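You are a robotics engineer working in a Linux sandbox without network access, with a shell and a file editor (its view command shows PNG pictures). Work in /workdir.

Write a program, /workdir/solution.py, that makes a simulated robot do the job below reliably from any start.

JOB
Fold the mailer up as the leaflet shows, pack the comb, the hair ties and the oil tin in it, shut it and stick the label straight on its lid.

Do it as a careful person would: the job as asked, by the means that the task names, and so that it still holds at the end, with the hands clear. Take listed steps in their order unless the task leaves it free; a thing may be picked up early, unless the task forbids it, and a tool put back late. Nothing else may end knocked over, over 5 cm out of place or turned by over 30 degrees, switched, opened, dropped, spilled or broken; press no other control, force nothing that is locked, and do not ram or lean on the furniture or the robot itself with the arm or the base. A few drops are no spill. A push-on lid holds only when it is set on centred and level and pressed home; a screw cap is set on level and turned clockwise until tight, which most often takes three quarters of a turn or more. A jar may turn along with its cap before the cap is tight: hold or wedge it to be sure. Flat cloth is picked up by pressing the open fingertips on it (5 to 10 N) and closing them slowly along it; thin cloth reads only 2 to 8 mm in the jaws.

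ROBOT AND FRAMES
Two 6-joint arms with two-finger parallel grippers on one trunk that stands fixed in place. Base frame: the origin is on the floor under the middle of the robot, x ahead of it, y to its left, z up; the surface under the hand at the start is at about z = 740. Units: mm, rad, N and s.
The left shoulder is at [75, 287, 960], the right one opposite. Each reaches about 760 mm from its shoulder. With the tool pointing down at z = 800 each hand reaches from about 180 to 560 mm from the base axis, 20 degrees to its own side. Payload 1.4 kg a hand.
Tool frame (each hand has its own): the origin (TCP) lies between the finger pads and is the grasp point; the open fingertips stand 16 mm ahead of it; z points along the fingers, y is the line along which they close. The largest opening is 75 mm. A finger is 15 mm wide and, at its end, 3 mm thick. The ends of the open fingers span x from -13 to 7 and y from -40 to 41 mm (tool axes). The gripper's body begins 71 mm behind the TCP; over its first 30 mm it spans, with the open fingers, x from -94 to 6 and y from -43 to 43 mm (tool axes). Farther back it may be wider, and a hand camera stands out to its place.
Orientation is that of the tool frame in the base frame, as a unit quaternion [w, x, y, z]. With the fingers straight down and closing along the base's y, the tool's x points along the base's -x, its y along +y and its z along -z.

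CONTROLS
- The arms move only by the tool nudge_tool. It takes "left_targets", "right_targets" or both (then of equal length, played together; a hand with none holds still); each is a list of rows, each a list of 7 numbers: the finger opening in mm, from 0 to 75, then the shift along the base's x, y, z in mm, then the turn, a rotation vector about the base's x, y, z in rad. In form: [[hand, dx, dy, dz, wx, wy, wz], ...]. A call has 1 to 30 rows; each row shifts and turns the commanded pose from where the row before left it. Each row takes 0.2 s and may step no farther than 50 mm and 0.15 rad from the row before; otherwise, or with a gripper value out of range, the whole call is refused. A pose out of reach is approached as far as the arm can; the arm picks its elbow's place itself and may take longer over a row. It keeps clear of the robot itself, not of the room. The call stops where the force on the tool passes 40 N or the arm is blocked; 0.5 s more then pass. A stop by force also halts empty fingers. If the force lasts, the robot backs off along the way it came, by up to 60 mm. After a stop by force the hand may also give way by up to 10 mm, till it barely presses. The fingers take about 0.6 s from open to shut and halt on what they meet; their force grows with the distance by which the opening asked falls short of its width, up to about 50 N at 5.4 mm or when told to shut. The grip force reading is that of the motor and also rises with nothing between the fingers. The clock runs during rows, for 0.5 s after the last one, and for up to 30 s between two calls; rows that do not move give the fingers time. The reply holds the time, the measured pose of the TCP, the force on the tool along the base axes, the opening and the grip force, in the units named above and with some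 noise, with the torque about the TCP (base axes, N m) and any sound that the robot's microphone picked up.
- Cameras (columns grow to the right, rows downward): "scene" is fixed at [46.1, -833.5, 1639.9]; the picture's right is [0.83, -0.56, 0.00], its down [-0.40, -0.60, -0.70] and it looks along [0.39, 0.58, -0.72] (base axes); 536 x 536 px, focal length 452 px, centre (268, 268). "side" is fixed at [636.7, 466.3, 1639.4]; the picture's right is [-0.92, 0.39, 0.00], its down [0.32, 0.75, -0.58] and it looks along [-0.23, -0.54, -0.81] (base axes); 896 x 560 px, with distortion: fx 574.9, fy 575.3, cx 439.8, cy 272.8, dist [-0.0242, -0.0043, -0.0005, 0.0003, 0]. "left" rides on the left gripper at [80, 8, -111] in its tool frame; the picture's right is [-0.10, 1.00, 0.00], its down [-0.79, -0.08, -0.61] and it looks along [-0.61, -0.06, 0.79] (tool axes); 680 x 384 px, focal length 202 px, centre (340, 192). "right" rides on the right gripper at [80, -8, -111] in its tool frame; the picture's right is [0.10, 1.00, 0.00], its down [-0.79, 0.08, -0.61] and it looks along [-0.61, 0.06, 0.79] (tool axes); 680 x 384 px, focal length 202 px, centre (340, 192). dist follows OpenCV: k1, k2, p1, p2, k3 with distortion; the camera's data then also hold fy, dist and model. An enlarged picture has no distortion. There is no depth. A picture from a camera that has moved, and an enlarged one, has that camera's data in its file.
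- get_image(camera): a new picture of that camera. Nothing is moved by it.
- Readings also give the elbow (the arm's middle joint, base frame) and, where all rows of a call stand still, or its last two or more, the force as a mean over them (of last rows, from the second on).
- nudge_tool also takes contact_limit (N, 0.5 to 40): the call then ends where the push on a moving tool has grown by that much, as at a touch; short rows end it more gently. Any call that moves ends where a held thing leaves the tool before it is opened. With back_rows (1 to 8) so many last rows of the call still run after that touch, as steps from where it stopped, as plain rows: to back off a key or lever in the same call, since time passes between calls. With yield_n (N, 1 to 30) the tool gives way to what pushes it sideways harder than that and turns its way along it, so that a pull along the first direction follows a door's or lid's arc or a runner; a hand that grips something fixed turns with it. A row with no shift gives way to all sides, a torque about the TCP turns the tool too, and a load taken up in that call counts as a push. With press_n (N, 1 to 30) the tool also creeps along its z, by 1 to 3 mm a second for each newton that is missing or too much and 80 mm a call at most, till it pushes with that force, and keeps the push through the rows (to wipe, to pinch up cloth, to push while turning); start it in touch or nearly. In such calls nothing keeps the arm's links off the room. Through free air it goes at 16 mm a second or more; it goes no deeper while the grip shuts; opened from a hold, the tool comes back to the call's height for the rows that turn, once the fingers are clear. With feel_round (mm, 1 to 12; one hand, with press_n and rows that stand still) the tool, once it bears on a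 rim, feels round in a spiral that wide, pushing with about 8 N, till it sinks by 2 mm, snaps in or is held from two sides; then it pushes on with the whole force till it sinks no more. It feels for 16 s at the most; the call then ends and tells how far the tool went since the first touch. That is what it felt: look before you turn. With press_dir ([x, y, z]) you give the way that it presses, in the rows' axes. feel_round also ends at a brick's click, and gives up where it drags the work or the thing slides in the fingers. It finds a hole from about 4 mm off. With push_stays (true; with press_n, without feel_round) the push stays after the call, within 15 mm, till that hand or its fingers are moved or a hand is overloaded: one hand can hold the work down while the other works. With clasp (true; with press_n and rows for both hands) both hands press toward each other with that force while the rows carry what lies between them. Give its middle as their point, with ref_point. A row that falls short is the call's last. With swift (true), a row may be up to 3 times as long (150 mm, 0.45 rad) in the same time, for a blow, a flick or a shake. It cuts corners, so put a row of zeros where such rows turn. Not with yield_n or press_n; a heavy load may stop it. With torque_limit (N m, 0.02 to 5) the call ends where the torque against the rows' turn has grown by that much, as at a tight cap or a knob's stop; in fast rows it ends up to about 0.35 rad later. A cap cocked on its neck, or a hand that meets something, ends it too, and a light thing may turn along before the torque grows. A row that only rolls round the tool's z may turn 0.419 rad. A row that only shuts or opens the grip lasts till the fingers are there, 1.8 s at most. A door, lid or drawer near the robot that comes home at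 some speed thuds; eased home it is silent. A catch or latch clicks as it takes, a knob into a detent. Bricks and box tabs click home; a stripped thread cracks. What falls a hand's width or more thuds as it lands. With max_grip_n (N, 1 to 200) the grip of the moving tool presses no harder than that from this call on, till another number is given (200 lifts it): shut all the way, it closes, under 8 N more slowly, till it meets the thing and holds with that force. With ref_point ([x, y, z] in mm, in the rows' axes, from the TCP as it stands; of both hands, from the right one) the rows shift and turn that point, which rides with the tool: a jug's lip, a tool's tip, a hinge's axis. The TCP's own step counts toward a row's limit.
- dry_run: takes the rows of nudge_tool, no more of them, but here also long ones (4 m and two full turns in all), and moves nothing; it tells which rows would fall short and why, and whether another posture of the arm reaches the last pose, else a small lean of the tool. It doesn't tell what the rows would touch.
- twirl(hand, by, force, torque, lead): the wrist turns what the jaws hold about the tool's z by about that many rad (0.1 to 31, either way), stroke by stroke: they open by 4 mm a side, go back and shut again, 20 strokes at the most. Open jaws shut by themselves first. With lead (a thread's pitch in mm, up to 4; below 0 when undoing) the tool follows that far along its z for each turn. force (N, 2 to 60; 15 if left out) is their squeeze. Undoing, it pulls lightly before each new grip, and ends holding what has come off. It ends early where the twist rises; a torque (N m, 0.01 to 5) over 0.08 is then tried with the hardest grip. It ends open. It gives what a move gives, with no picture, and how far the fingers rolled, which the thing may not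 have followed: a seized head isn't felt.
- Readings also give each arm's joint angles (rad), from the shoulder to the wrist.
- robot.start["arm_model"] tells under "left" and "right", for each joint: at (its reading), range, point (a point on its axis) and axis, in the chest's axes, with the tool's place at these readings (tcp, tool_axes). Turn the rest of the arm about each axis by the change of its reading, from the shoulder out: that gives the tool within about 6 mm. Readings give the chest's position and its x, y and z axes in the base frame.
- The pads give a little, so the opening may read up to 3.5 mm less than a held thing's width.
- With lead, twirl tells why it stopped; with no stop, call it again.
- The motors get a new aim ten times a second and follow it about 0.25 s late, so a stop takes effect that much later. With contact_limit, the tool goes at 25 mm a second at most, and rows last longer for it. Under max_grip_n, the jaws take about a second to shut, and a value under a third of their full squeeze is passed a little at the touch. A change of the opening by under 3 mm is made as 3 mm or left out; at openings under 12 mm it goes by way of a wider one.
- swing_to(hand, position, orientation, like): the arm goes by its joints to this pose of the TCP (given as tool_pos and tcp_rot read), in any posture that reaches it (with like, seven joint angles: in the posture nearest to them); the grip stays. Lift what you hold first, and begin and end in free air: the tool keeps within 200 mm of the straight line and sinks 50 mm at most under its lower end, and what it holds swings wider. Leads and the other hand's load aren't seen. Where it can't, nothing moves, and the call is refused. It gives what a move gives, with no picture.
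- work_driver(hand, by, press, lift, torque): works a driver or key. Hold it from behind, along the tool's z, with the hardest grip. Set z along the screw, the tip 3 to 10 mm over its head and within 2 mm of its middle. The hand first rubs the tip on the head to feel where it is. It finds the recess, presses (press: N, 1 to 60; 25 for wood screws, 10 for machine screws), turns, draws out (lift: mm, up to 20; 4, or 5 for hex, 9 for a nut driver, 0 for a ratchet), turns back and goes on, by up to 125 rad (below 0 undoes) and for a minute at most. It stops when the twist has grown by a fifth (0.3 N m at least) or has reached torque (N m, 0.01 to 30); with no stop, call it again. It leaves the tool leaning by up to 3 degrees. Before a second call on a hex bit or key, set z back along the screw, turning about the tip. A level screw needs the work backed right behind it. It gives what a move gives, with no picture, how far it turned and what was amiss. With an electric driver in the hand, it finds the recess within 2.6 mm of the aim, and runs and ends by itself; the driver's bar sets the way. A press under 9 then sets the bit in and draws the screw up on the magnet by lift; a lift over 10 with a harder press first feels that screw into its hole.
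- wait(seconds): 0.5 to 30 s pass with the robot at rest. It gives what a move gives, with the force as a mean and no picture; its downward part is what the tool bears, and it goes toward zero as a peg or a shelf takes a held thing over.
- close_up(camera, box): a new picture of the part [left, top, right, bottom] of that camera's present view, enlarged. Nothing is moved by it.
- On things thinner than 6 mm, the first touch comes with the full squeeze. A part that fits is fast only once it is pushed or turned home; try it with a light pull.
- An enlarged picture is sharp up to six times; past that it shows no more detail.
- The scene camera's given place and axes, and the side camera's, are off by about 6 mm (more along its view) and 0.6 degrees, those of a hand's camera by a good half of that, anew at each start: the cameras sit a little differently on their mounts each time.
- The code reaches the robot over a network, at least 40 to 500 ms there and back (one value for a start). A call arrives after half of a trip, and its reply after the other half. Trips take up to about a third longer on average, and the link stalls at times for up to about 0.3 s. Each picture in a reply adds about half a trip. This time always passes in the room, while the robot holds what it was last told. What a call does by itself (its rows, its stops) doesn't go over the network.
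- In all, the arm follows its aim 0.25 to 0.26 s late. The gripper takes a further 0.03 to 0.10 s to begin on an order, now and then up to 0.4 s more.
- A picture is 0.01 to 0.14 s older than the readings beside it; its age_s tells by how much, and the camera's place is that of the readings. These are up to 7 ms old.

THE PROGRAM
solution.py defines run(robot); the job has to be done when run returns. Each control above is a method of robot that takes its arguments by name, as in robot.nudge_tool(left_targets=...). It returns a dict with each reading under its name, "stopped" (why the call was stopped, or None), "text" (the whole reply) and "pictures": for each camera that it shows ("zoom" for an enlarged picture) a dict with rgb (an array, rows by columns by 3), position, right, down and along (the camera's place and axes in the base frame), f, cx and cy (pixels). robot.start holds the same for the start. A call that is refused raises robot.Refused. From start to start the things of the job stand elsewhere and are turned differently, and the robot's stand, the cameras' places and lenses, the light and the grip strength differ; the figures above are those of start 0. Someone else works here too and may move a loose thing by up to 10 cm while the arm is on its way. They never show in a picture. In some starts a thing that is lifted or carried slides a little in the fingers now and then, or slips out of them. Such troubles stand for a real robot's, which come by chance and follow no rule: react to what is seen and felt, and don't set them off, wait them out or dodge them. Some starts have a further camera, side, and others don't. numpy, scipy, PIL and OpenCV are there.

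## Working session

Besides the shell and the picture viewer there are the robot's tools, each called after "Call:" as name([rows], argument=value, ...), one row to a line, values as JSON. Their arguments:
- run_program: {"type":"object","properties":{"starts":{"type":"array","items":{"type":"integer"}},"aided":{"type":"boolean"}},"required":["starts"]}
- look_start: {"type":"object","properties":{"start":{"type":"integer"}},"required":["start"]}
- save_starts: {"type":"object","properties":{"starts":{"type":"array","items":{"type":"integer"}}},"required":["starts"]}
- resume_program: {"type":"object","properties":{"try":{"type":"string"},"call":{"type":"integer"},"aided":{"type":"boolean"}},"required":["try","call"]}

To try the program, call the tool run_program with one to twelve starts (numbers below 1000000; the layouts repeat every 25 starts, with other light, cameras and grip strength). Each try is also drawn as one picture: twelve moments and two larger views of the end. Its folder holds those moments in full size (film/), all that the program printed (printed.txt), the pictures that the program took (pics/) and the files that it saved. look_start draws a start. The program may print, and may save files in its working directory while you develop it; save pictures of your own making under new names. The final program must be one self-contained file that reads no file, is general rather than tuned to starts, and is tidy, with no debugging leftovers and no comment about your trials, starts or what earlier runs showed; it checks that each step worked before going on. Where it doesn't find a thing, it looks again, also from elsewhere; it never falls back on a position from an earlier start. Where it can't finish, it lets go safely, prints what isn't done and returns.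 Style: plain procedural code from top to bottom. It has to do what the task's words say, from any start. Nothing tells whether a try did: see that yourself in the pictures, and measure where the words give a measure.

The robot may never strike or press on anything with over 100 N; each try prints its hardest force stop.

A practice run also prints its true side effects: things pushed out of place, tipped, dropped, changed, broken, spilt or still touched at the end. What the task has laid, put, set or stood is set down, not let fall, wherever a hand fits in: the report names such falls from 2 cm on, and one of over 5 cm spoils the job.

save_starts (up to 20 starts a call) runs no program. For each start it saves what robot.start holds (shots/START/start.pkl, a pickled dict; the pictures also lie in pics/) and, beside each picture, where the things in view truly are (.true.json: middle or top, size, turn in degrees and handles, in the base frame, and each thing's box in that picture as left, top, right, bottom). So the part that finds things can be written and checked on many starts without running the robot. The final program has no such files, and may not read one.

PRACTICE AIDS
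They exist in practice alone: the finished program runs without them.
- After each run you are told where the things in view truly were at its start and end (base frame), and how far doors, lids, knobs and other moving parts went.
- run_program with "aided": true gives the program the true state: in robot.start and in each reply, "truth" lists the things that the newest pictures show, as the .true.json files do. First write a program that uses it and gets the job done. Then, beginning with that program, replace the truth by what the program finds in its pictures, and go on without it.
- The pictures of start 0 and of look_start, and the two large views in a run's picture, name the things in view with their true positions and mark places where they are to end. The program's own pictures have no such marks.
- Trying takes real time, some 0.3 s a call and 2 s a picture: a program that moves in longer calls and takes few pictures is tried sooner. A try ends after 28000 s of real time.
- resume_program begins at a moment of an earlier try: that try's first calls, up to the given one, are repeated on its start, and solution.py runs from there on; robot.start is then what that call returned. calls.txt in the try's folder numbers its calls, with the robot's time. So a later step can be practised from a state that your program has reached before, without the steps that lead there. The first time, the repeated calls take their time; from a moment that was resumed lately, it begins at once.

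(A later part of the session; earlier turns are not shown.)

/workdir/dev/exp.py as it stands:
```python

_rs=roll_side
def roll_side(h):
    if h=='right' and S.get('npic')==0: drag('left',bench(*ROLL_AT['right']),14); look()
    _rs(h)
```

Call:
run_program(starts=[201,202,203,204,206,207], aided=true)

```text
start 201: the program ran to its end; ended at 959 s after 530 calls; force stops 0; side effects: none; picture: runs/080_start201/film.png
truly, at the start (base frame, mm): mailer middle [413.0, -140.0, 741.0], turned -100.0 degrees; comb middle [575.0, 231.0, 748.0], turned 58.0 degrees; mailer inside top [417.0, -141.0, 743.0], turned -100.0 degrees; hair ties middle [382.0, 171.0, 748.0], turned -10.0 degrees; oil tin middle [404.0, 289.0, 749.0], turned 98.0 degrees; label middle [590.0, -444.0, 815.0], turned -73.0 degrees; mailer right front ear middle [303.0, -243.0, 741.0], turned to -0.0 degrees (shut 90.0, open 0.0); mailer right outer wall middle [389.0, -269.0, 741.0], turned to -0.0 degrees (shut 90.0, open 0.0); mailer front wall middle [323.0, -124.0, 741.0], turned to 0.0 degrees (shut 90.0, open 0.0); mailer right wall top middle [383.0, -304.0, 741.0], turned to 0.0 degrees (shut 90.0, open 0.0); mailer right inner wall middle [377.0, -339.0, 741.0], turned to 0.0 degrees (shut 90.0, open 0.0); mailer right back ear middle [480.0, -276.0, 741.0], turned to 0.0 degrees (shut 90.0, open 0.0); mailer back wall middle [503.0, -157.0, 741.0], turned to -0.0 degrees (shut 90.0, open 0.0); mailer left front ear middle [346.0, -5.0, 741.0], turned to -0.0 degrees (shut 90.0, open 0.0); mailer left outer wall middle [437.0, -11.0, 741.0], turned to -0.0 degrees (shut 90.0, open 0.0); mailer right lid wing middle [572.0, -282.0, 741.0], turned to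 0.0 degrees (shut 90.0, open 0.0)
truly, at the end (base frame, mm): mailer middle [379.0, 42.0, 742.0], turned -51.0 degrees; comb middle [564.0, 443.0, 748.0], turned 9.0 degrees; mailer inside top [382.0, 44.0, 743.0], turned -51.0 degrees; hair ties middle [344.0, 448.0, 748.0], turned 33.0 degrees; oil tin middle [448.0, 447.0, 749.0], turned 108.0 degrees; label middle [590.0, -444.0, 815.0], turned -73.0 degrees; mailer front wall middle [311.0, -15.0, 753.0], turned to 21.9 degrees (shut 90.0, open 0.0); mailer left front ear middle [235.0, 79.0, 753.0], turned to 0.4 degrees (shut 90.0, open 0.0); mailer right front ear middle [389.0, -108.0, 753.0], turned to 0.2 degrees (shut 90.0, open 0.0); mailer left outer wall middle [296.0, 143.0, 742.0], turned to 0.2 degrees (shut 90.0, open 0.0); mailer right outer wall middle [463.0, -60.0, 742.0], turned to 0.2 degrees (shut 90.0, open 0.0); mailer back wall middle [450.0, 100.0, 742.0], turned to -0.0 degrees (shut 90.0, open 0.0); mailer left wall top middle [273.0, 170.0, 742.0], turned to 0.0 degrees (shut 90.0, open 0.0); mailer right wall top middle [485.0, -87.0, 742.0], turned to -0.1 degrees (shut 90.0, open 0.0); mailer left back ear middle [372.0, 192.0, 742.0], turned to 0.2 degrees (shut 90.0, open 0.0); mailer right back ear middle [526.0, 5.0, 742.0], turned to 0.0 degrees (shut 90.0, open 0.0)
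truly, parts that move: mailer right front ear turns from 90 (shut) to 0 (open) degrees: -0 at the start, -0 to 0.3 on the way, 0.2 at the end; mailer right outer wall turns from 90 (shut) to 0 (open) degrees: -0 at the start, -0 to 0.3 on the way, 0.2 at the end; mailer front wall turns from 90 (shut) to 0 (open) degrees: 0 at the start, 0 to 46.2 on the way, 21.9 at the end; mailer right wall top turns from 90 (shut) to 0 (open) degrees: 0 at the start, -0.1 to 0.1 on the way, -0.1 at the end; mailer right inner wall turns from 90 (shut) to 0 (open) degrees: 0 at the start, -0.1 to 0 on the way, -0.1 at the end; mailer right back ear turns from 90 (shut) to 0 (open) degrees: 0 at the start, 0 to 0 on the way, 0 at the end; mailer back wall turns from 90 (shut) to 0 (open) degrees: -0 at the start, -0.1 to -0 on the way, -0 at the end; mailer left front ear turns from 90 (shut) to 0 (open) degrees: -0 at the start, -0 to 0.4 on the way, 0.4 at the end

start 202: the program ran to its end; ended at 1411 s after 868 calls; force stops 1, the hardest at 40 N; side effects: none; picture: runs/080_start202/film.png
truly, at the start (base frame, mm): mailer middle [301.0, -119.0, 741.0], turned -90.0 degrees; comb middle [474.0, 107.0, 748.0], turned 161.0 degrees; mailer inside top [305.0, -119.0, 743.0], turned -90.0 degrees; hair ties middle [429.0, 211.0, 748.0], turned 128.0 degrees; oil tin middle [624.0, 78.0, 749.0], turned 109.0 degrees; label middle [447.0, -387.0, 815.0], turned -57.0 degrees; mailer front wall middle [210.0, -120.0, 741.0], turned to 0.0 degrees (shut 90.0, open 0.0); mailer back wall middle [393.0, -118.0, 741.0], turned to -0.0 degrees (shut 90.0, open 0.0); mailer right outer wall middle [302.0, -250.0, 741.0], turned to -0.0 degrees (shut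 90.0, open 0.0); mailer right front ear middle [212.0, -241.0, 741.0], turned to -0.0 degrees (shut 90.0, open 0.0); mailer right back ear middle [392.0, -240.0, 741.0], turned to 0.0 degrees (shut 90.0, open 0.0); mailer right wall top middle [303.0, -286.0, 741.0], turned to 0.0 degrees (shut 90.0, open 0.0); mailer left outer wall middle [300.0, 12.0, 741.0], turned to -0.0 degrees (shut 90.0, open 0.0); mailer left front ear middle [210.0, 1.0, 741.0], turned to -0.0 degrees (shut 90.0, open 0.0); mailer left back ear middle [391.0, 3.0, 741.0], turned to 0.0 degrees (shut 90.0, open 0.0); mailer right inner wall middle [303.0, -321.0, 741.0], turned to 0.0 degrees (shut 90.0, open 0.0)
truly, at the end (base frame, mm): mailer middle [373.0, -26.0, 741.0], turned -54.0 degrees; comb middle [395.0, 6.0, 751.0], turned 125.0 degrees; mailer inside top [376.0, -23.0, 743.0], turned -54.0 degrees; hair ties middle [376.0, -52.0, 751.0], turned 126.0 degrees; oil tin middle [333.0, 1.0, 752.0], turned 67.0 degrees; label middle [386.0, -43.0, 806.0], turned -59.0 degrees; mailer right front ear middle [401.0, -122.0, 773.0], turned to 89.5 degrees (shut 90.0, open 0.0); label feeder middle [483.0, -363.0, 777.0], turned -57.0 degrees; mailer right wall top middle [428.0, -103.0, 806.0], turned to 93.5 degrees (shut 90.0, open 0.0); mailer front wall middle [325.0, -60.0, 774.0], turned to 89.2 degrees (shut 90.0, open 0.0); mailer tuck flap middle [327.0, -58.0, 773.0], turned to 88.5 degrees (shut 90.0, open 0.0); mailer right lid wing middle [423.0, -95.0, 780.0], turned to 93.4 degrees (shut 90.0, open 0.0); mailer right outer wall middle [430.0, -106.0, 774.0], turned to 89.6 degrees (shut 90.0, open 0.0); mailer right inner wall middle [426.0, -100.0, 774.0], turned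 to 85.9 degrees (shut 90.0, open 0.0); mailer left wall top middle [318.0, 52.0, 806.0], turned to 91.8 degrees (shut 90.0, open 0.0); mailer lid middle [373.0, -26.0, 804.0], turned to 91.1 degrees (shut 90.0, open 0.0)
truly, parts that move: mailer front wall turns from 90 (shut) to 0 (open) degrees: 0 at the start, 0 to 149 on the way, 89.2 at the end; mailer back wall turns from 90 (shut) to 0 (open) degrees: -0 at the start, -0.1 to 146.7 on the way, 91.2 at the end; mailer right outer wall turns from 90 (shut) to 0 (open) degrees: -0 at the start, -0 to 90.4 on the way, 89.6 at the end; mailer right front ear turns from 90 (shut) to 0 (open) degrees: -0 at the start, -30.2 to 150.8 on the way, 89.5 at the end; mailer right back ear turns from 90 (shut) to 0 (open) degrees: 0 at the start, -24.9 to 147.3 on the way, 89.5 at the end; mailer right wall top turns from 90 (shut) to 0 (open) degrees: 0 at the start, -0.1 to 99.1 on the way, 93.5 at the end; mailer left outer wall turns from 90 (shut) to 0 (open) degrees: -0 at the start, -0 to 90.4 on the way, 89.6 at the end; mailer left front ear turns from 90 (shut) to 0 (open) degrees: -0 at the start, -30.2 to 149.5 on the way, 89.5 at the end

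start 203: the program ran to its end; ended at 1179 s after 715 calls; force stops 0; side effects: none; picture: runs/080_start203/film.png
truly, at the start (base frame, mm): mailer middle [345.0, -126.0, 741.0], turned -61.0 degrees; comb middle [359.0, 211.0, 748.0], turned -109.0 degrees; mailer inside top [349.0, -124.0, 743.0], turned -61.0 degrees; hair ties middle [512.0, 306.0, 748.0], turned -10.0 degrees; oil tin middle [543.0, 161.0, 749.0], turned -37.0 degrees; label middle [529.0, -373.0, 815.0], turned -83.0 degrees; mailer left back ear middle [364.0, 24.0, 741.0], turned to 0.0 degrees (shut 90.0, open 0.0); mailer left inner wall middle [246.0, 50.0, 741.0], turned to 0.0 degrees (shut 90.0, open 0.0); mailer right outer wall middle [410.0, -240.0, 741.0], turned to -0.0 degrees (shut 90.0, open 0.0); mailer front wall middle [266.0, -171.0, 741.0], turned to 0.0 degrees (shut 90.0, open 0.0); mailer left wall top middle [263.0, 19.0, 741.0], turned to 0.0 degrees (shut 90.0, open 0.0); mailer back wall middle [425.0, -81.0, 741.0], turned to -0.0 degrees (shut 90.0, open 0.0); mailer left outer wall middle [281.0, -12.0, 741.0], turned to -0.0 degrees (shut 90.0, open 0.0); mailer right front ear middle [326.0, -276.0, 741.0], turned to -0.0 degrees (shut 90.0, open 0.0); mailer right back ear middle [483.0, -188.0, 741.0], turned to 0.0 degrees (shut 90.0, open 0.0); mailer right wall top middle [427.0, -272.0, 741.0], turned to 0.0 degrees (shut 90.0, open 0.0)
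truly, at the end (base frame, mm): mailer middle [387.0, -34.0, 741.0], turned -55.0 degrees; comb middle [416.0, -12.0, 751.0], turned 124.0 degrees; mailer inside top [390.0, -32.0, 743.0], turned -55.0 degrees; hair ties middle [390.0, -64.0, 751.0], turned -55.0 degrees; oil tin middle [349.0, -6.0, 752.0], turned -88.0 degrees; label middle [529.0, -373.0, 815.0], turned -83.0 degrees; mailer right front ear middle [414.0, -131.0, 773.0], turned to 89.5 degrees (shut 90.0, open 0.0); mailer right wall top middle [441.0, -112.0, 806.0], turned to 93.6 degrees (shut 90.0, open 0.0); mailer front wall middle [338.0, -68.0, 774.0], turned to 89.2 degrees (shut 90.0, open 0.0); mailer tuck flap middle [341.0, -66.0, 773.0], turned to 88.4 degrees (shut 90.0, open 0.0); mailer right lid wing middle [437.0, -104.0, 780.0], turned to 93.3 degrees (shut 90.0, open 0.0); mailer right outer wall middle [443.0, -115.0, 774.0], turned to 89.6 degrees (shut 90.0, open 0.0); mailer right inner wall middle [439.0, -109.0, 774.0], turned to 85.7 degrees (shut 90.0, open 0.0); mailer left wall top middle [333.0, 44.0, 807.0], turned to 89.7 degrees (shut 90.0, open 0.0); mailer lid middle [387.0, -34.0, 804.0], turned to 91.2 degrees (shut 90.0, open 0.0); mailer left back ear middle [359.0, 62.0, 772.0], turned to 89.5 degrees (shut 90.0, open 0.0)
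truly, parts that move: mailer left back ear turns from 90 (shut) to 0 (open) degrees: 0 at the start, -19.6 to 146 on the way, 89.5 at the end; mailer left inner wall turns from 90 (shut) to 0 (open) degrees: 0 at the start, -0.1 to 103.9 on the way, 89.6 at the end; mailer right outer wall turns from 90 (shut) to 0 (open) degrees: -0 at the start, -0 to 90.4 on the way, 89.6 at the end; mailer front wall turns from 90 (shut) to 0 (open) degrees: 0 at the start, 0 to 149 on the way, 89.2 at the end; mailer left wall top turns from 90 (shut) to 0 (open) degrees: 0 at the start, 0 to 99.7 on the way, 89.7 at the end; mailer back wall turns from 90 (shut) to 0 (open) degrees: -0 at the start, -0.1 to 144.8 on the way, 91.1 at the end; mailer left outer wall turns from 90 (shut) to 0 (open) degrees: -0 at the start, -0 to 90.4 on the way, 89.6 at the end; mailer right front ear turns from 90 (shut) to 0 (open) degrees: -0 at the start, -30.1 to 151.4 on the way, 89.5 at the end

start 204: the program ran to its end; ended at 1644 s after 1034 calls; force stops 0; side effects: none; picture: runs/080_start204/film.png
truly, at the start (base frame, mm): mailer middle [357.0, -96.0, 741.0], turned -108.0 degrees; comb middle [647.0, 220.0, 748.0], turned 93.0 degrees; mailer inside top [360.0, -97.0, 743.0], turned -108.0 degrees; hair ties middle [401.0, 236.0, 748.0], turned -80.0 degrees; oil tin middle [522.0, 155.0, 749.0], turned -38.0 degrees; label middle [526.0, -399.0, 815.0], turned -72.0 degrees; mailer right front ear middle [233.0, -183.0, 741.0], turned to -0.0 degrees (shut 90.0, open 0.0); mailer right outer wall middle [316.0, -220.0, 741.0], turned to -0.0 degrees (shut 90.0, open 0.0); mailer right wall top middle [304.0, -254.0, 741.0], turned to 0.0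 degrees (shut 90.0, open 0.0); mailer front wall middle [270.0, -67.0, 741.0], turned to 0.0 degrees (shut 90.0, open 0.0); mailer right inner wall middle [293.0, -288.0, 741.0], turned to 0.0 degrees (shut 90.0, open 0.0); mailer right back ear middle [404.0, -239.0, 741.0], turned to 0.0 degrees (shut 90.0, open 0.0); mailer back wall middle [444.0, -125.0, 741.0], turned to -0.0 degrees (shut 90.0, open 0.0); mailer left front ear middle [309.0, 47.0, 741.0], turned to -0.0 degrees (shut 90.0, open 0.0); mailer left outer wall middle [397.0, 29.0, 741.0], turned to -0.0 degrees (shut 90.0, open 0.0); mailer right lid wing middle [495.0, -258.0, 741.0], turned to 0.0 degrees (shut 90.0, open 0.0)
truly, at the end (base frame, mm): mailer middle [391.0, -31.0, 742.0], turned -57.0 degrees; comb middle [417.0, -4.0, 751.0], turned -57.0 degrees; mailer inside top [395.0, -29.0, 743.0], turned -57.0 degrees; hair ties middle [388.0, -54.0, 751.0], turned -56.0 degrees; oil tin middle [348.0, 2.0, 752.0], turned -88.0 degrees; label middle [526.0, -399.0, 815.0], turned -72.0 degrees; mailer right front ear middle [416.0, -129.0, 773.0], turned to 89.5 degrees (shut 90.0, open 0.0); mailer right wall top middle [444.0, -111.0, 806.0], turned to 94.9 degrees (shut 90.0, open 0.0); mailer front wall middle [342.0, -64.0, 774.0], turned to 89.2 degrees (shut 90.0, open 0.0); mailer tuck flap middle [344.0, -62.0, 773.0], turned to 88.5 degrees (shut 90.0, open 0.0); mailer right lid wing middle [439.0, -103.0, 780.0], turned to 92.0 degrees (shut 90.0, open 0.0); mailer right outer wall middle [445.0, -113.0, 774.0], turned to 89.6 degrees (shut 90.0, open 0.0); mailer right inner wall middle [442.0, -108.0, 774.0], turned to 85.3 degrees (shut 90.0, open 0.0); mailer left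 wall top middle [339.0, 49.0, 806.0], turned to 92.3 degrees (shut 90.0, open 0.0); mailer left back ear middle [366.0, 66.0, 772.0], turned to 89.5 degrees (shut 90.0, open 0.0); mailer left outer wall middle [337.0, 51.0, 774.0], turned to 89.6 degrees (shut 90.0, open 0.0)
truly, parts that move: mailer right front ear turns from 90 (shut) to 0 (open) degrees: -0 at the start, -30.5 to 151.6 on the way, 89.5 at the end; mailer right outer wall turns from 90 (shut) to 0 (open) degrees: -0 at the start, -0.1 to 90.4 on the way, 89.6 at the end; mailer right wall top turns from 90 (shut) to 0 (open) degrees: 0 at the start, -0.1 to 99.2 on the way, 94.9 at the end; mailer front wall turns from 90 (shut) to 0 (open) degrees: 0 at the start, 0 to 149 on the way, 89.2 at the end; mailer right inner wall turns from 90 (shut) to 0 (open) degrees: 0 at the start, -0.1 to 111.6 on the way, 85.3 at the end; mailer right back ear turns from 90 (shut) to 0 (open) degrees: 0 at the start, -28.1 to 142.9 on the way, 89.5 at the end; mailer back wall turns from 90 (shut) to 0 (open) degrees: -0 at the start, -0.2 to 148.4 on the way, 91.2 at the end; mailer left front ear turns from 90 (shut) to 0 (open) degrees: -0 at the start, -30.5 to 153.9 on the way, 89.5 at the end

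start 206: the program ran to its end; ended at 1812 s after 1062 calls; force stops 0; side effects: none; picture: runs/080_start206/film.png
truly, at the start (base frame, mm): mailer middle [291.0, -47.0, 741.0], turned -75.0 degrees; comb middle [561.0, 274.0, 748.0], turned 129.0 degrees; mailer inside top [295.0, -46.0, 743.0], turned -75.0 degrees; hair ties middle [353.0, 330.0, 748.0], turned -87.0 degrees; oil tin middle [437.0, 227.0, 749.0], turned -38.0 degrees; label middle [375.0, -365.0, 815.0], turned -63.0 degrees; mailer front wall middle [203.0, -71.0, 741.0], turned to 0.0 degrees (shut 90.0, open 0.0); mailer left outer wall middle [257.0, 79.0, 741.0], turned to -0.0 degrees (shut 90.0, open 0.0); mailer left inner wall middle [239.0, 148.0, 741.0], turned to 0.0 degrees (shut 90.0, open 0.0); mailer left front ear middle [173.0, 47.0, 741.0], turned to -0.0 degrees (shut 90.0, open 0.0); mailer back wall middle [380.0, -23.0, 741.0], turned to -0.0 degrees (shut 90.0, open 0.0); mailer left back ear middle [347.0, 93.0, 741.0], turned to 0.0 degrees (shut 90.0, open 0.0); mailer left wall top middle [248.0, 114.0, 741.0], turned to 0.0 degrees (shut 90.0, open 0.0); mailer right outer wall middle [325.0, -174.0, 741.0], turned to -0.0 degrees (shut 90.0, open 0.0); mailer right front ear middle [236.0, -188.0, 741.0], turned to -0.0 degrees (shut 90.0, open 0.0); mailer left lid wing middle [438.0, 107.0, 741.0], turned to 0.0 degrees (shut 90.0, open 0.0)
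truly, at the end (base frame, mm): mailer middle [379.0, -43.0, 741.0], turned -58.0 degrees; comb middle [409.0, -23.0, 751.0], turned 121.0 degrees; mailer inside top [382.0, -41.0, 743.0], turned -58.0 degrees; hair ties middle [382.0, -76.0, 751.0], turned 122.0 degrees; oil tin middle [338.0, -9.0, 752.0], turned -102.0 degrees; label middle [391.0, -60.0, 806.0], turned -57.0 degrees; label feeder middle [413.0, -346.0, 777.0], turned -63.0 degrees; mailer right front ear middle [401.0, -142.0, 773.0], turned to 89.5 degrees (shut 90.0, open 0.0); mailer right wall top middle [429.0, -124.0, 806.0], turned to 94.2 degrees (shut 90.0, open 0.0); mailer front wall middle [328.0, -74.0, 774.0], turned to 89.3 degrees (shut 90.0, open 0.0); mailer tuck flap middle [331.0, -73.0, 773.0], turned to 88.4 degrees (shut 90.0, open 0.0); mailer right lid wing middle [425.0, -116.0, 780.0], turned to 93.5 degrees (shut 90.0, open 0.0); mailer right outer wall middle [431.0, -127.0, 774.0], turned to 89.6 degrees (shut 90.0, open 0.0); mailer right inner wall middle [427.0, -121.0, 774.0], turned to 85.2 degrees (shut 90.0, open 0.0); mailer left wall top middle [329.0, 38.0, 807.0], turned to 90.3 degrees (shut 90.0, open 0.0); mailer lid middle [379.0, -43.0, 804.0], turned to 91.2 degrees (shut 90.0, open 0.0)
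truly, parts that move: mailer front wall turns from 90 (shut) to 0 (open) degrees: 0 at the start, 0 to 148.8 on the way, 89.3 at the end; mailer left outer wall turns from 90 (shut) to 0 (open) degrees: -0 at the start, -0 to 90.4 on the way, 89.6 at the end; mailer left inner wall turns from 90 (shut) to 0 (open) degrees: 0 at the start, 0 to 109.2 on the way, 88.9 at the end; mailer left front ear turns from 90 (shut) to 0 (open) degrees: -0 at the start, -29.6 to 152.2 on the way, 89.5 at the end; mailer back wall turns from 90 (shut) to 0 (open) degrees: -0 at the start, -0.1 to 148.4 on the way, 91.1 at the end; mailer left back ear turns from 90 (shut) to 0 (open) degrees: 0 at the start, -29.2 to 146.1 on the way, 89.5 at the end; mailer left wall top turns from 90 (shut) to 0 (open) degrees: 0 at the start, 0 to 99.6 on the way, 90.3 at the end; mailer right outer wall turns from 90 (shut) to 0 (open) degrees: -0 at the start, -0.1 to 90.4 on the way, 89.6 at the end

start 207: the program ran to its end; ended at 1710 s after 927 calls; force stops 0; side effects: none; picture: runs/080_start207/film.png
truly, at the start (base frame, mm): mailer middle [293.0, 45.0, 741.0], turned -60.0 degrees; comb middle [662.0, 291.0, 748.0], turned -175.0 degrees; mailer inside top [296.0, 47.0, 743.0], turned -60.0 degrees; hair ties middle [491.0, 330.0, 748.0], turned 46.0 degrees; oil tin middle [620.0, 42.0, 749.0], turned -63.0 degrees; label middle [438.0, -253.0, 815.0], turned -118.0 degrees; mailer right outer wall middle [359.0, -68.0, 741.0], turned to -0.0 degrees (shut 90.0, open 0.0); mailer right wall top middle [377.0, -99.0, 741.0], turned to 0.0 degrees (shut 90.0, open 0.0); mailer right front ear middle [276.0, -105.0, 741.0], turned to -0.0 degrees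 (shut 90.0, open 0.0); mailer right inner wall middle [394.0, -129.0, 741.0], turned to 0.0 degrees (shut 90.0, open 0.0); mailer right back ear middle [432.0, -14.0, 741.0], turned to 0.0 degrees (shut 90.0, open 0.0); mailer front wall middle [214.0, -1.0, 741.0], turned to 0.0 degrees (shut 90.0, open 0.0); mailer left back ear middle [310.0, 195.0, 741.0], turned to 0.0 degrees (shut 90.0, open 0.0); mailer back wall middle [372.0, 91.0, 741.0], turned to -0.0 degrees (shut 90.0, open 0.0); mailer left lid wing middle [394.0, 233.0, 741.0], turned to 0.0 degrees (shut 90.0, open 0.0); mailer left wall top middle [209.0, 190.0, 741.0], turned to 0.0 degrees (shut 90.0, open 0.0)
truly, at the end (base frame, mm): mailer middle [400.0, -27.0, 741.0], turned -55.0 degrees; comb middle [427.0, -3.0, 751.0], turned 124.0 degrees; mailer inside top [403.0, -25.0, 743.0], turned -55.0 degrees; hair ties middle [402.0, -57.0, 751.0], turned -56.0 degrees; oil tin middle [362.0, -1.0, 752.0], turned -105.0 degrees; label middle [412.0, -40.0, 806.0], turned -57.0 degrees; label feeder middle [476.0, -273.0, 777.0], turned -118.0 degrees; mailer right front ear middle [427.0, -124.0, 773.0], turned to 89.5 degrees (shut 90.0, open 0.0); mailer right wall top middle [454.0, -105.0, 806.0], turned to 93.2 degrees (shut 90.0, open 0.0); mailer front wall middle [351.0, -61.0, 774.0], turned to 89.2 degrees (shut 90.0, open 0.0); mailer tuck flap middle [354.0, -59.0, 773.0], turned to 88.5 degrees (shut 90.0, open 0.0); mailer right outer wall middle [456.0, -108.0, 774.0], turned to 89.6 degrees (shut 90.0, open 0.0); mailer right lid wing middle [449.0, -96.0, 780.0], turned to 95.4 degrees (shut 90.0, open 0.0); mailer right inner wall middle [452.0, -102.0, 774.0], turned to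 86.2 degrees (shut 90.0, open 0.0); mailer left wall top middle [346.0, 51.0, 806.0], turned to 92.4 degrees (shut 90.0, open 0.0); mailer left back ear middle [372.0, 70.0, 772.0], turned to 89.5 degrees (shut 90.0, open 0.0)
truly, parts that move: mailer right outer wall turns from 90 (shut) to 0 (open) degrees: -0 at the start, -0.1 to 90.4 on the way, 89.6 at the end; mailer right wall top turns from 90 (shut) to 0 (open) degrees: 0 at the start, -0.5 to 99.7 on the way, 93.2 at the end; mailer right front ear turns from 90 (shut) to 0 (open) degrees: -0 at the start, -31.1 to 151.2 on the way, 89.5 at the end; mailer right inner wall turns from 90 (shut) to 0 (open) degrees: 0 at the start, -0.1 to 105.5 on the way, 86.2 at the end; mailer right back ear turns from 90 (shut) to 0 (open) degrees: 0 at the start, -28.8 to 147 on the way, 89.5 at the end; mailer front wall turns from 90 (shut) to 0 (open) degrees: 0 at the start, 0 to 149.2 on the way, 89.2 at the end; mailer left back ear turns from 90 (shut) to 0 (open) degrees: 0 at the start, -28.8 to 146.3 on the way, 89.5 at the end; mailer back wall turns from 90 (shut) to 0 (open) degrees: -0 at the start, -0.1 to 148.4 on the way, 91.1 at the end
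```

```bash
cd /workdir; echo "" > dev/exp.py; echo '{"halt":1}' > opt.json; cp solution.py old/sol_080.py; python3 tools/log.py 079; python3 tools/log.py 080; grep -h "MARK" runs/079*/out.txt | sed -n '1p;$p'; grep -h MARK runs/080_start206/out.txt | sed -n '1p;$p'
```

```text
== 079_start113
|380/681 right side {415/749 STOPPED stopped in row 7 (left hand): the force on t} |440/788 left ears |483/892 left side |530/978 packing {572/1055 IN comb [ 1 37 -1] 751.0 0} {594/1099 IN hair ties [ 25 -16 180] 751.0 0} {614/1140 IN oil tin [-44 -16 -95] 752.0 0} |614/1140 wings |692/1313 shutting l |755/1456 label {832/1582 LABEL end [17 0 -3] 2 [804.0, 808.0] fw=89 lid=91 r} {832/1582 FAILED the label the label is not seen to lie straight on the lid ['stick_label', 'insist']}
== 080_start201
|0/0 finding th |63/96 putting go |114/186 front wall {530/956 FAILED the front wall the front wall will not stand ['raise_front', 'insist']}
== 080_start202
|0/0 finding th |89/99 putting go |142/173 front wall {159 s0.06 err -57,53,43} {241/306 STOPPED stopped in row 1 (left hand): the force on t} |287/384 back wall |373/517 right ears |416/614 right side |470/698 left ears |513/788 left side {536/827 TEXT ['left hand out of reach, approached as far as } {538/832 STOPPED stopped in row 13 (left hand): the held thin} {540/835 STOPPED stopped in row 4 (left hand): the held thing} |566/871 packing {609/937 IN comb [-13 38 180] 751.0 0} {629/974 IN hair ties [ 23 -14 180] 751.0 0} {651/1013 IN oil tin [-44 -17 122] 752.0 0} |651/1013 wings |729/1163 shutting l |793/1292 label {868/1409 LABEL end [21 1 -5] 2 [804.0, 808.0] fw=89 lid=91 r} {868/1409 FAILED the label the label is not seen to lie straight on the lid ['stick_label', 'insist']}
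== 080_start203
|0/0 finding th |67/84 putting go |120/153 front wall |219/299 back wall |300/426 right ears |345/525 right side |396/603 left ears |439/695 left side |486/767 packing {529/831 IN comb [ -2 37 180] 751.0 0} {551/869 IN hair ties [ 27 -15 0] 751.0 0} {569/901 IN oil tin [-45 -16 -32] 752.0 0} |569/901 wings |647/1050 shutting l {697/1145 STOPPED stopped in row 6 (left hand): the held thin} |711/1178 label {715/1178 FAILED the label the label is out of reach ['stick_label', 'peel', 'insist']}
== 080_start204
|0/0 finding th |67/84 putting go |149/190 front wall {166 s0.08 err -58,49,44} |484/672 back wall |608/876 right ears {622 s0.79 err 3,-4,1} {635 s0.81 err 3,-4,1} |652/973 right side {672 s0.76 err 1,-4,0} {678 s0.77 err 1,-4,0} |707/1058 left ears |750/1148 left side |797/1221 packing {844/1287 IN comb [-11 34 4] 751.0 0} {866/1326 IN hair ties [ 17 -15 1] 751.0 0} {888/1364 IN oil tin [-51 -18 -32] 752.0 0} |888/1364 wings |966/1513 shutting l |1030/1643 label {1034/1643 FAILED the label the label is out of reach ['stick_label', 'peel', 'insist']}
== 080_start206
|0/0 finding th |69/94 putting go |124/173 front wall |453/683 back wall |561/873 right ears |604/976 right side |655/1065 left ears |698/1161 left side |749/1247 packing {791/1316 IN comb [ -2 37 180] 751.0 0} {814/1358 IN hair ties [ 29 -15 -180] 751.0 0} {840/1400 IN oil tin [-51 -17 -44] 752.0 0} |840/1400 wings |919/1561 shutting l |983/1699 label {1062/1810 LABEL end [21 1 1] 2 [804.0, 808.0] fw=89 lid=91 r} |1062/1810 end
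== 080_start207
|0/0 finding th |68/92 putting go |125/188 front wall |318/520 back wall |427/722 right ears |471/832 right side |522/921 left ears |565/1022 left side |612/1104 packing {653/1175 IN comb [ -4 38 180] 751.0 0} {691/1242 IN hair ties [ 26 -16 -1] 751.0 0} {709/1280 IN oil tin [-43 -16 -49] 752.0 0} |709/1280 wings |787/1447 shutting l |850/1587 label {926/1702 LABEL end [18 2 -2] 2 [804.0, 808.0] bw=91 fw=89 ll} |927/1710 end
380/681 MARK the right side cpu 0 15:29:49
755/1456 MARK the label cpu 29 15:52:49
0/0 MARK finding the things cpu 0 15:58:27
1062/1810 MARK end cpu 66 16:36:58
```

View /workdir/runs/080_start207/film.png

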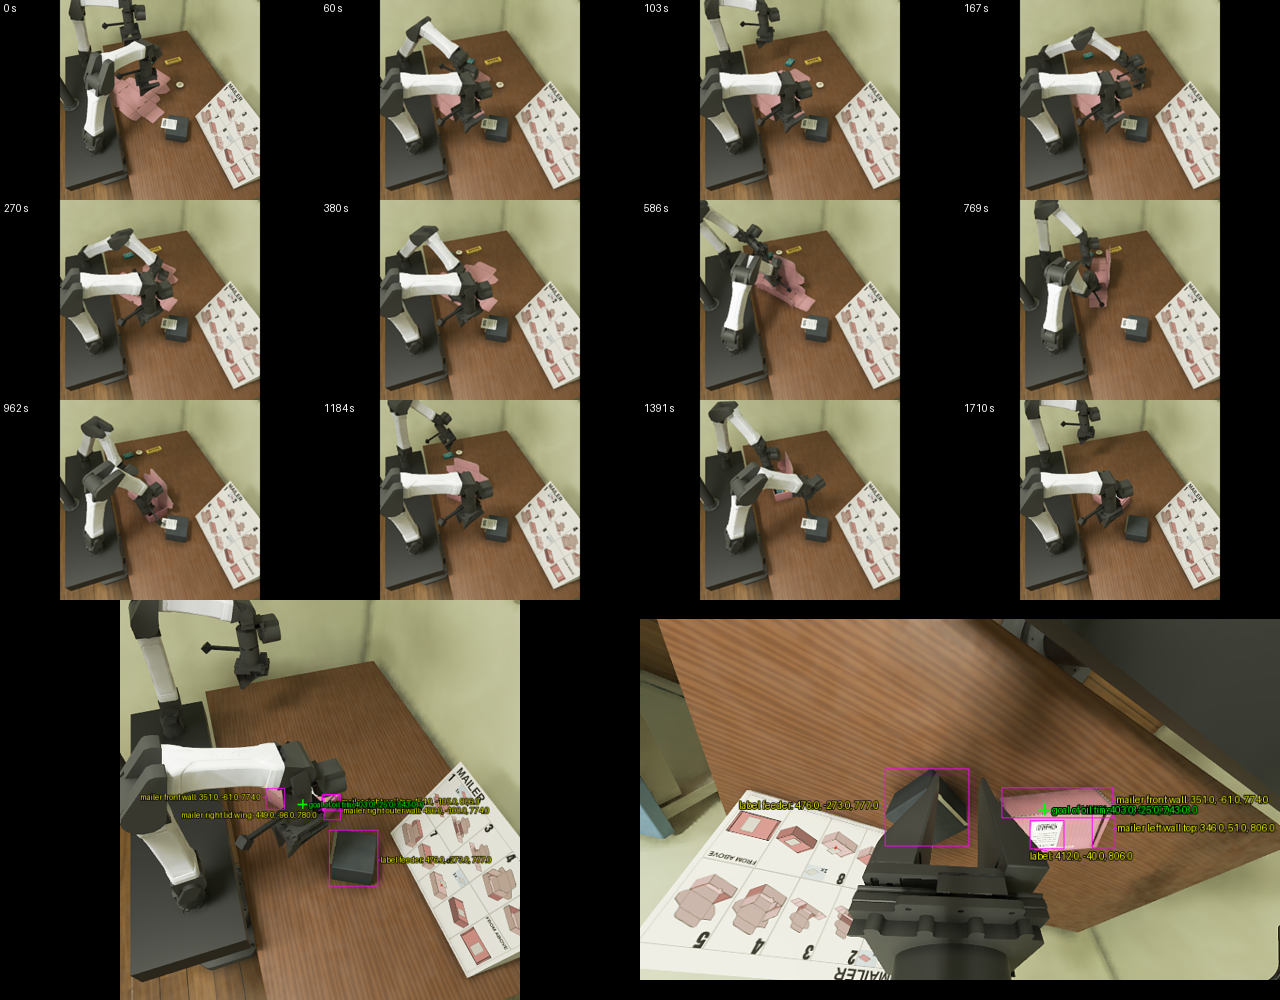

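```bash
cd /workdir && python3 tools/log.py 080_start201 'MARK the front wall' | grep -v "^\S* LOOK.*r8.*front 0(" | cut -c1-170 | head -120
```

```text
== 080_start201
114/186 MARK the front wall cpu 8 16:00:53
117/186 slide [409.4 -134.9] -99.0 [375. 50.] -50.0 {'left': (-110, -20), 'right': (110, -20)}
131/216 LOOK4 scrilesi r18 n790 s0.94 b1.0 mv [29 -12 -16] err [-1 -1 1] 
135/216 slide [384.9 19.8] -66.3 [375. 50.] -50.0 {'left': (-120, 90), 'right': (0, -90)}
148/240 LOOK7 scrilesi r18 n834 s0.94 b1.0 mv [8 2 -6] err [-1 -1 0] 
152/240 slide [381.7 45. ] -55.9 [375. 50.] -50.0 {'left': (-120, 90), 'right': (120, -90)}
165/262 LOOK10 scrilesi r18 n796 s0.92 b1.0 mv [1 3 0] err [-1 -1 0] 
181/289 shut -3,-92,-3 e -3,-8,-3 F 0,2,18 w 60.5 4.2 B 0,-1,0 
182/294 slow -3,-89,1 e -3,-3,-4 F 2,-1,13 w 58.0 4.4 B 0,-1,0 fw=5
183/299 rolled -3,-77,17 e -3,4,-4 F -2,0,18 w 49.0 0.1 B 1,-2,0 
190/313 LOOK13 scrilesi r8 n649 s0.90 b1.0 mv [0 -2 0] err [-1 -1 0] front -0(0)/0
204/333 shut -2,-92,-3 e -2,-8,-3 F 0,1,17 w 61.3 6.2 B 1,-2,0 
205/338 slow -2,-89,1 e -2,-3,-4 F 2,-2,13 w 58.0 3.4 B 1,-2,0 fw=5
206/343 rolled -2,-76,16 e -2,4,-5 F -1,1,18 w 49.3 0.1 B 1,-2,0 
213/356 LOOK16 scrilesi r8 n649 s0.90 b1.0 mv [0 -2 0] err [-1 -1 0] front -0(0)/0
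227/376 shut -1,-92,-3 e -1,-8,-3 F 1,1,18 w 61.0 4.4 B 0,-2,0 
228/381 slow -2,-89,0 e -2,-4,-4 F 1,-2,14 w 57.4 2.2 B 1,-1,0 fw=4
229/386 rolled -2,-78,17 e -2,3,-4 F -1,1,18 w 51.0 0.1 B 1,-1,0 
236/400 LOOK19 scrilesi r8 n653 s0.91 b1.0 mv [0 -2 0] err [-1 -1 0] front -1(0)/0
249/419 shut -2,-92,-3 e -2,-8,-3 F -1,2,17 w 60.5 3.7 B 1,-2,0 
250/424 slow -2,-89,0 e -2,-4,-4 F 4,-2,13 w 58.2 4.5 B 0,-1,0 fw=5
251/429 rolled -2,-79,16 e -2,2,-5 F -1,-1,18 w 49.3 0.0 B 1,0,0 
258/443 LOOK22 scrilesi r8 n646 s0.90 b1.0 mv [0 -1 0] err [-1 -1 1] front -1(0)/0
271/461 shut -3,-92,-3 e -3,-8,-3 F -1,3,18 w 60.5 5.8 B 1,-1,-1 
272/466 slow -3,-89,1 e -3,-3,-4 F 3,-1,13 w 58.2 4.8 B 1,-1,-1 fw=4
273/471 rolled -2,-77,17 e -2,4,-5 F -2,-1,19 w 49.3 0.0 B 1,-1,-1 
280/485 LOOK25 scrilesi r8 n647 s0.91 b1.0 mv [0 -2 0] err [-1 -1 0] front -1(0)/0
294/505 shut -2,-91,-3 e -2,-7,-3 F -1,3,16 w 61.3 4.5 B 1,-2,0 
295/510 slow -3,-89,0 e -3,-4,-4 F 2,-1,14 w 58.5 7.5 B 0,-1,0 fw=4
296/515 rolled -2,-78,16 e -2,2,-5 F -1,1,19 w 49.3 0.1 B 1,0,0 
303/529 LOOK28 scrilesi r8 n640 s0.90 b1.0 mv [0 0 0] err [-1 0 0] front -1(0)/0
318/551 shut -3,-91,-3 e -3,-7,-3 F -1,2,17 w 61.0 7.2 B 1,-1,0 
319/556 slow -3,-89,0 e -3,-4,-4 F 0,-1,13 w 57.7 4.0 B 1,-1,0 fw=4
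320/561 rolled -2,-78,17 e -2,3,-5 F 0,0,19 w 49.6 0.1 B 1,-1,0 
327/575 LOOK31 scrilesi r8 n638 s0.91 b1.0 mv [0 -2 0] err [-1 -1 1] front -1(0)/0
341/595 shut -2,-93,-3 e -2,-9,-3 F -2,3,17 w 60.2 3.6 B 1,-2,-1 
342/600 slow -2,-90,0 e -2,-4,-4 F 2,-1,13 w 58.0 4.4 B 0,-2,-1 fw=4
343/605 rolled -1,-80,17 e -1,1,-4 F -2,0,19 w 51.0 0.1 B 2,0,-1 
350/618 LOOK34 scrilesi r8 n646 s0.91 b1.0 mv [0 -1 0] err [-1 0 1] front -0(0)/0
364/638 shut -3,-92,-3 e -3,-8,-3 F 0,2,19 w 61.3 5.5 B 0,-2,-1 
365/644 slow -2,-89,0 e -2,-3,-4 F 2,-1,15 w 58.2 5.9 B 1,-1,-1 fw=4
366/649 rolled -1,-80,17 e -1,1,-5 F -1,0,20 w 51.0 0.0 B 1,0,-1 
373/663 LOOK37 scrilesi r8 n655 s0.93 b1.0 mv [0 -1 0] err [-1 -1 1] front -1(0)/0
377/663 slide [367.6 42.1] -49.3 [375. 50.] -50.0 {'left': (-120, 90), 'right': (120, -90)}
406/713 shut -2,-91,-3 e -2,-7,-3 F 1,3,18 w 61.3 6.4 B 0,-1,1 
407/718 slow -1,-88,1 e -1,-2,-4 F 1,-1,14 w 58.2 5.8 B 1,0,1 fw=4
408/723 rolled -1,-79,17 e -1,2,-4 F 0,0,19 w 51.0 0.2 B 1,1,1 
415/737 LOOK43 scrilesi r8 n654 s0.91 b1.0 mv [0 0 0] err [-1 0 1] front -0(0)/0
429/757 shut -2,-91,-3 e -2,-7,-3 F 0,2,17 w 61.0 7.4 B 1,-1,0 
430/762 slow -3,-89,0 e -3,-3,-4 F 2,-1,14 w 58.0 5.0 B 1,-1,0 fw=5
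431/767 rolled -1,-79,17 e -1,2,-5 F -2,0,19 w 51.0 0.1 B 1,1,-1 
438/780 LOOK46 scrilesi r8 n651 s0.90 b1.0 mv [0 0 0] err [0 -1 1] front -1(0)/0
452/800 shut -1,-92,-3 e -1,-8,-3 F 0,2,18 w 60.5 5.5 B 1,-2,0 
453/805 slow -1,-89,1 e -1,-3,-4 F 3,-1,13 w 58.2 4.6 B 1,-1,0 fw=5
454/810 rolled -1,-80,16 e -1,1,-5 F 0,0,19 w 49.0 0.1 B 1,0,0 
461/825 LOOK49 scrilesi r8 n654 s0.90 b1.0 mv [0 -1 0] err [-1 0 0] front -1(0)/0
475/845 shut -3,-92,-3 e -3,-9,-3 F -1,3,18 w 61.0 5.5 B 1,-2,-1 
476/850 slow -3,-90,0 e -3,-4,-5 F 2,-1,14 w 57.7 3.4 B 1,-1,-1 fw=4
477/855 rolled -3,-79,17 e -3,2,-5 F -3,0,18 w 49.6 0.0 B 0,-2,-1 
484/868 LOOK52 scrilesi r8 n658 s0.92 b1.0 mv [0 -2 0] err [0 -1 1] front 1(0)/1
498/888 shut -1,-92,-3 e -1,-8,-3 F 0,1,19 w 61.3 7.5 B 1,-2,0 
499/893 slow -3,-90,0 e -3,-4,-4 F 2,-1,13 w 58.0 5.7 B 1,-1,0 fw=5
500/898 rolled -1,-80,17 e -1,1,-4 F -2,0,19 w 51.0 0.0 B 1,0,0 
507/912 LOOK55 scrilesi r8 n656 s0.92 b1.0 mv [0 -1 0] err [-1 0 0] front 1(0)/2
521/932 shut -2,-91,-3 e -2,-8,-3 F -1,2,18 w 61.0 5.7 B 1,-1,-1 
522/936 slow -3,-89,0 e -3,-3,-5 F 3,-1,14 w 58.0 5.9 B 1,-1,-1 fw=5
523/942 rolled -2,-79,18 e -2,1,-3 F -2,0,19 w 52.4 6.0 B 1,0,-1 fw=46
530/956 LOOK58 scrilesi r8 n652 s0.93 b1.0 mv [0 -1 0] err [0 0 1] front 22(0)/22
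530/956 FAILED the front wall the front wall will not stand ['raise_front', 'insist']
```

```bash
cd /workdir && for s in 202 203 204 206 207; do echo == $s; grep -hE " (shut|slow|rolled) -?[0-9]+," runs/080_start$s/out.txt | awk '{ if($2=="shut") printf "%s e%s w%s f%s |",$3,$5,$9,$10; if($2=="slow") printf " %s w%s f%s %s |",$3,$9,$10,$13; if($2=="rolled") printf " %s w%s f%s B%s %s\n",$3,$9,$10,$12,$13}'; done
```

```text
== 202
-1,-91,0 e-1,-7,0 w61.2 f8.0 | 0,-88,4 w58.7 f8.5 fw=6 | 3,-78,21 w49.4 f0.0 B1,0,0 fw=8
1,-92,0 e1,-8,0 w62.3 f10.4 | 2,-91,5 w59.7 f12.8 fw=15 | 4,-77,29 w52.4 f9.4 B0,3,1 fw=59
== 203
-2,-91,-2 e-2,-7,-2 w61.1 f4.2 | -2,-88,2 w57.6 f4.2 fw=5 | -1,-78,19 w51.8 f5.8 B-1,-1,1 fw=47
== 204
-4,-90,-2 e-4,-6,-2 w60.1 f2.6 | -3,-87,1 w57.6 f3.5 fw=5 | -3,-75,18 w51.1 f0.0 B1,0,-1 
-1,-89,-2 e-1,-5,-2 w60.5 f3.3 | -1,-86,1 w58.0 f2.9 fw=6 | -1,-74,17 w49.3 f0.1 B1,0,-1 
-2,-89,-2 e-2,-5,-3 w60.7 f4.1 | -2,-87,1 w57.8 f6.8 fw=5 | -2,-77,17 w49.7 f0.0 B1,0,0 
0,-90,-2 e0,-6,-3 w61.0 f3.8 | -1,-87,2 w57.1 f0.4 fw=3 | -2,-76,18 w52.6 f0.1 B1,-1,0 fw=3
-1,-89,-2 e-1,-5,-2 w60.5 f4.8 | -1,-86,2 w58.0 f3.6 fw=6 | -1,-75,17 w49.1 f0.0 B1,0,0 
-1,-90,-2 e-1,-6,-3 w60.7 f3.9 | -2,-87,1 w57.4 f5.2 fw=6 | 0,-76,17 w49.3 f0.0 B2,1,-1 
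-2,-90,-2 e-2,-6,-3 w60.7 f5.0 | -1,-87,1 w57.1 f2.3 fw=5 | -2,-77,18 w52.4 f0.1 B1,0,-1 
-1,-90,-2 e-1,-6,-2 w60.7 f3.1 | -2,-87,2 w57.4 f4.6 fw=6 | -2,-78,17 w49.7 f0.1 B1,1,-1 fw=8
-2,-92,-2 e-2,-8,-2 w61.4 f8.5 | -1,-90,2 w58.7 f7.8 fw=15 | -1,-78,24 w54.4 f22.2 B1,3,-1 fw=57
== 206
-1,-90,-1 e-1,-6,-2 w60.8 f3.8 | -1,-87,2 w58.2 f8.2 fw=5 | 0,-78,19 w51.0 f0.0 B1,0,0 
-2,-89,-1 e-2,-6,-1 w60.9 f7.2 | -2,-87,2 w57.3 f2.9 fw=6 | -2,-76,19 w52.4 f0.0 B1,-1,0 
-3,-89,-1 e-3,-6,-2 w60.9 f5.0 | -1,-88,2 w57.4 f4.2 fw=6 | -2,-76,19 w52.4 f0.1 B0,-1,0 
-3,-89,-1 e-3,-5,-2 w61.0 f6.8 | -1,-87,2 w58.0 f5.7 fw=5 | -1,-78,19 w52.5 f0.1 B0,1,-1 
-3,-89,-2 e-3,-5,-2 w61.8 f7.2 | -1,-87,2 w57.1 f1.8 fw=5 | -2,-76,19 w52.2 f0.0 B1,-1,0 
-1,-89,-1 e-1,-6,-2 w61.6 f8.1 | 0,-88,2 w57.0 f2.1 fw=5 | -1,-77,19 w52.0 f0.0 B1,-1,0 
-3,-90,-2 e-3,-6,-2 w60.9 f6.3 | -2,-88,2 w57.1 f2.4 fw=5 | -2,-76,19 w52.4 f0.0 B1,-2,0 
-2,-90,-1 e-2,-6,-2 w60.9 f5.4 | -2,-88,2 w57.9 f5.6 fw=6 | -2,-75,18 w49.4 f0.0 B1,-2,-1 
-2,-90,-1 e-2,-6,-2 w60.6 f4.3 | -1,-88,2 w57.3 f4.2 fw=5 | -1,-79,20 w52.0 f7.3 B1,-1,0 fw=46
== 207
-1,-91,-1 e-1,-7,-2 w61.0 f8.6 | -1,-89,2 w58.1 f5.7 fw=6 | -1,-79,18 w50.8 f0.1 B1,0,0 
-1,-91,-1 e-1,-7,-2 w61.5 f9.1 | 0,-89,2 w58.7 f6.1 fw=6 | -1,-78,17 w49.5 f0.0 B0,1,1 
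-3,-91,-2 e-3,-7,-2 w61.0 f5.6 | -2,-88,2 w58.0 f4.8 fw=6 | -2,-79,18 w52.5 f0.1 B0,1,0 
-1,-91,-1 e-1,-7,-2 w60.5 f6.0 | -1,-89,2 w58.3 f4.1 fw=6 | -1,-78,17 w49.1 f0.0 B0,0,0 
-1,-91,-1 e-1,-7,-2 w60.9 f7.0 | -1,-89,2 w57.5 f4.2 fw=5 | -1,-79,19 w52.0 f6.8 B0,0,0 fw=47
```

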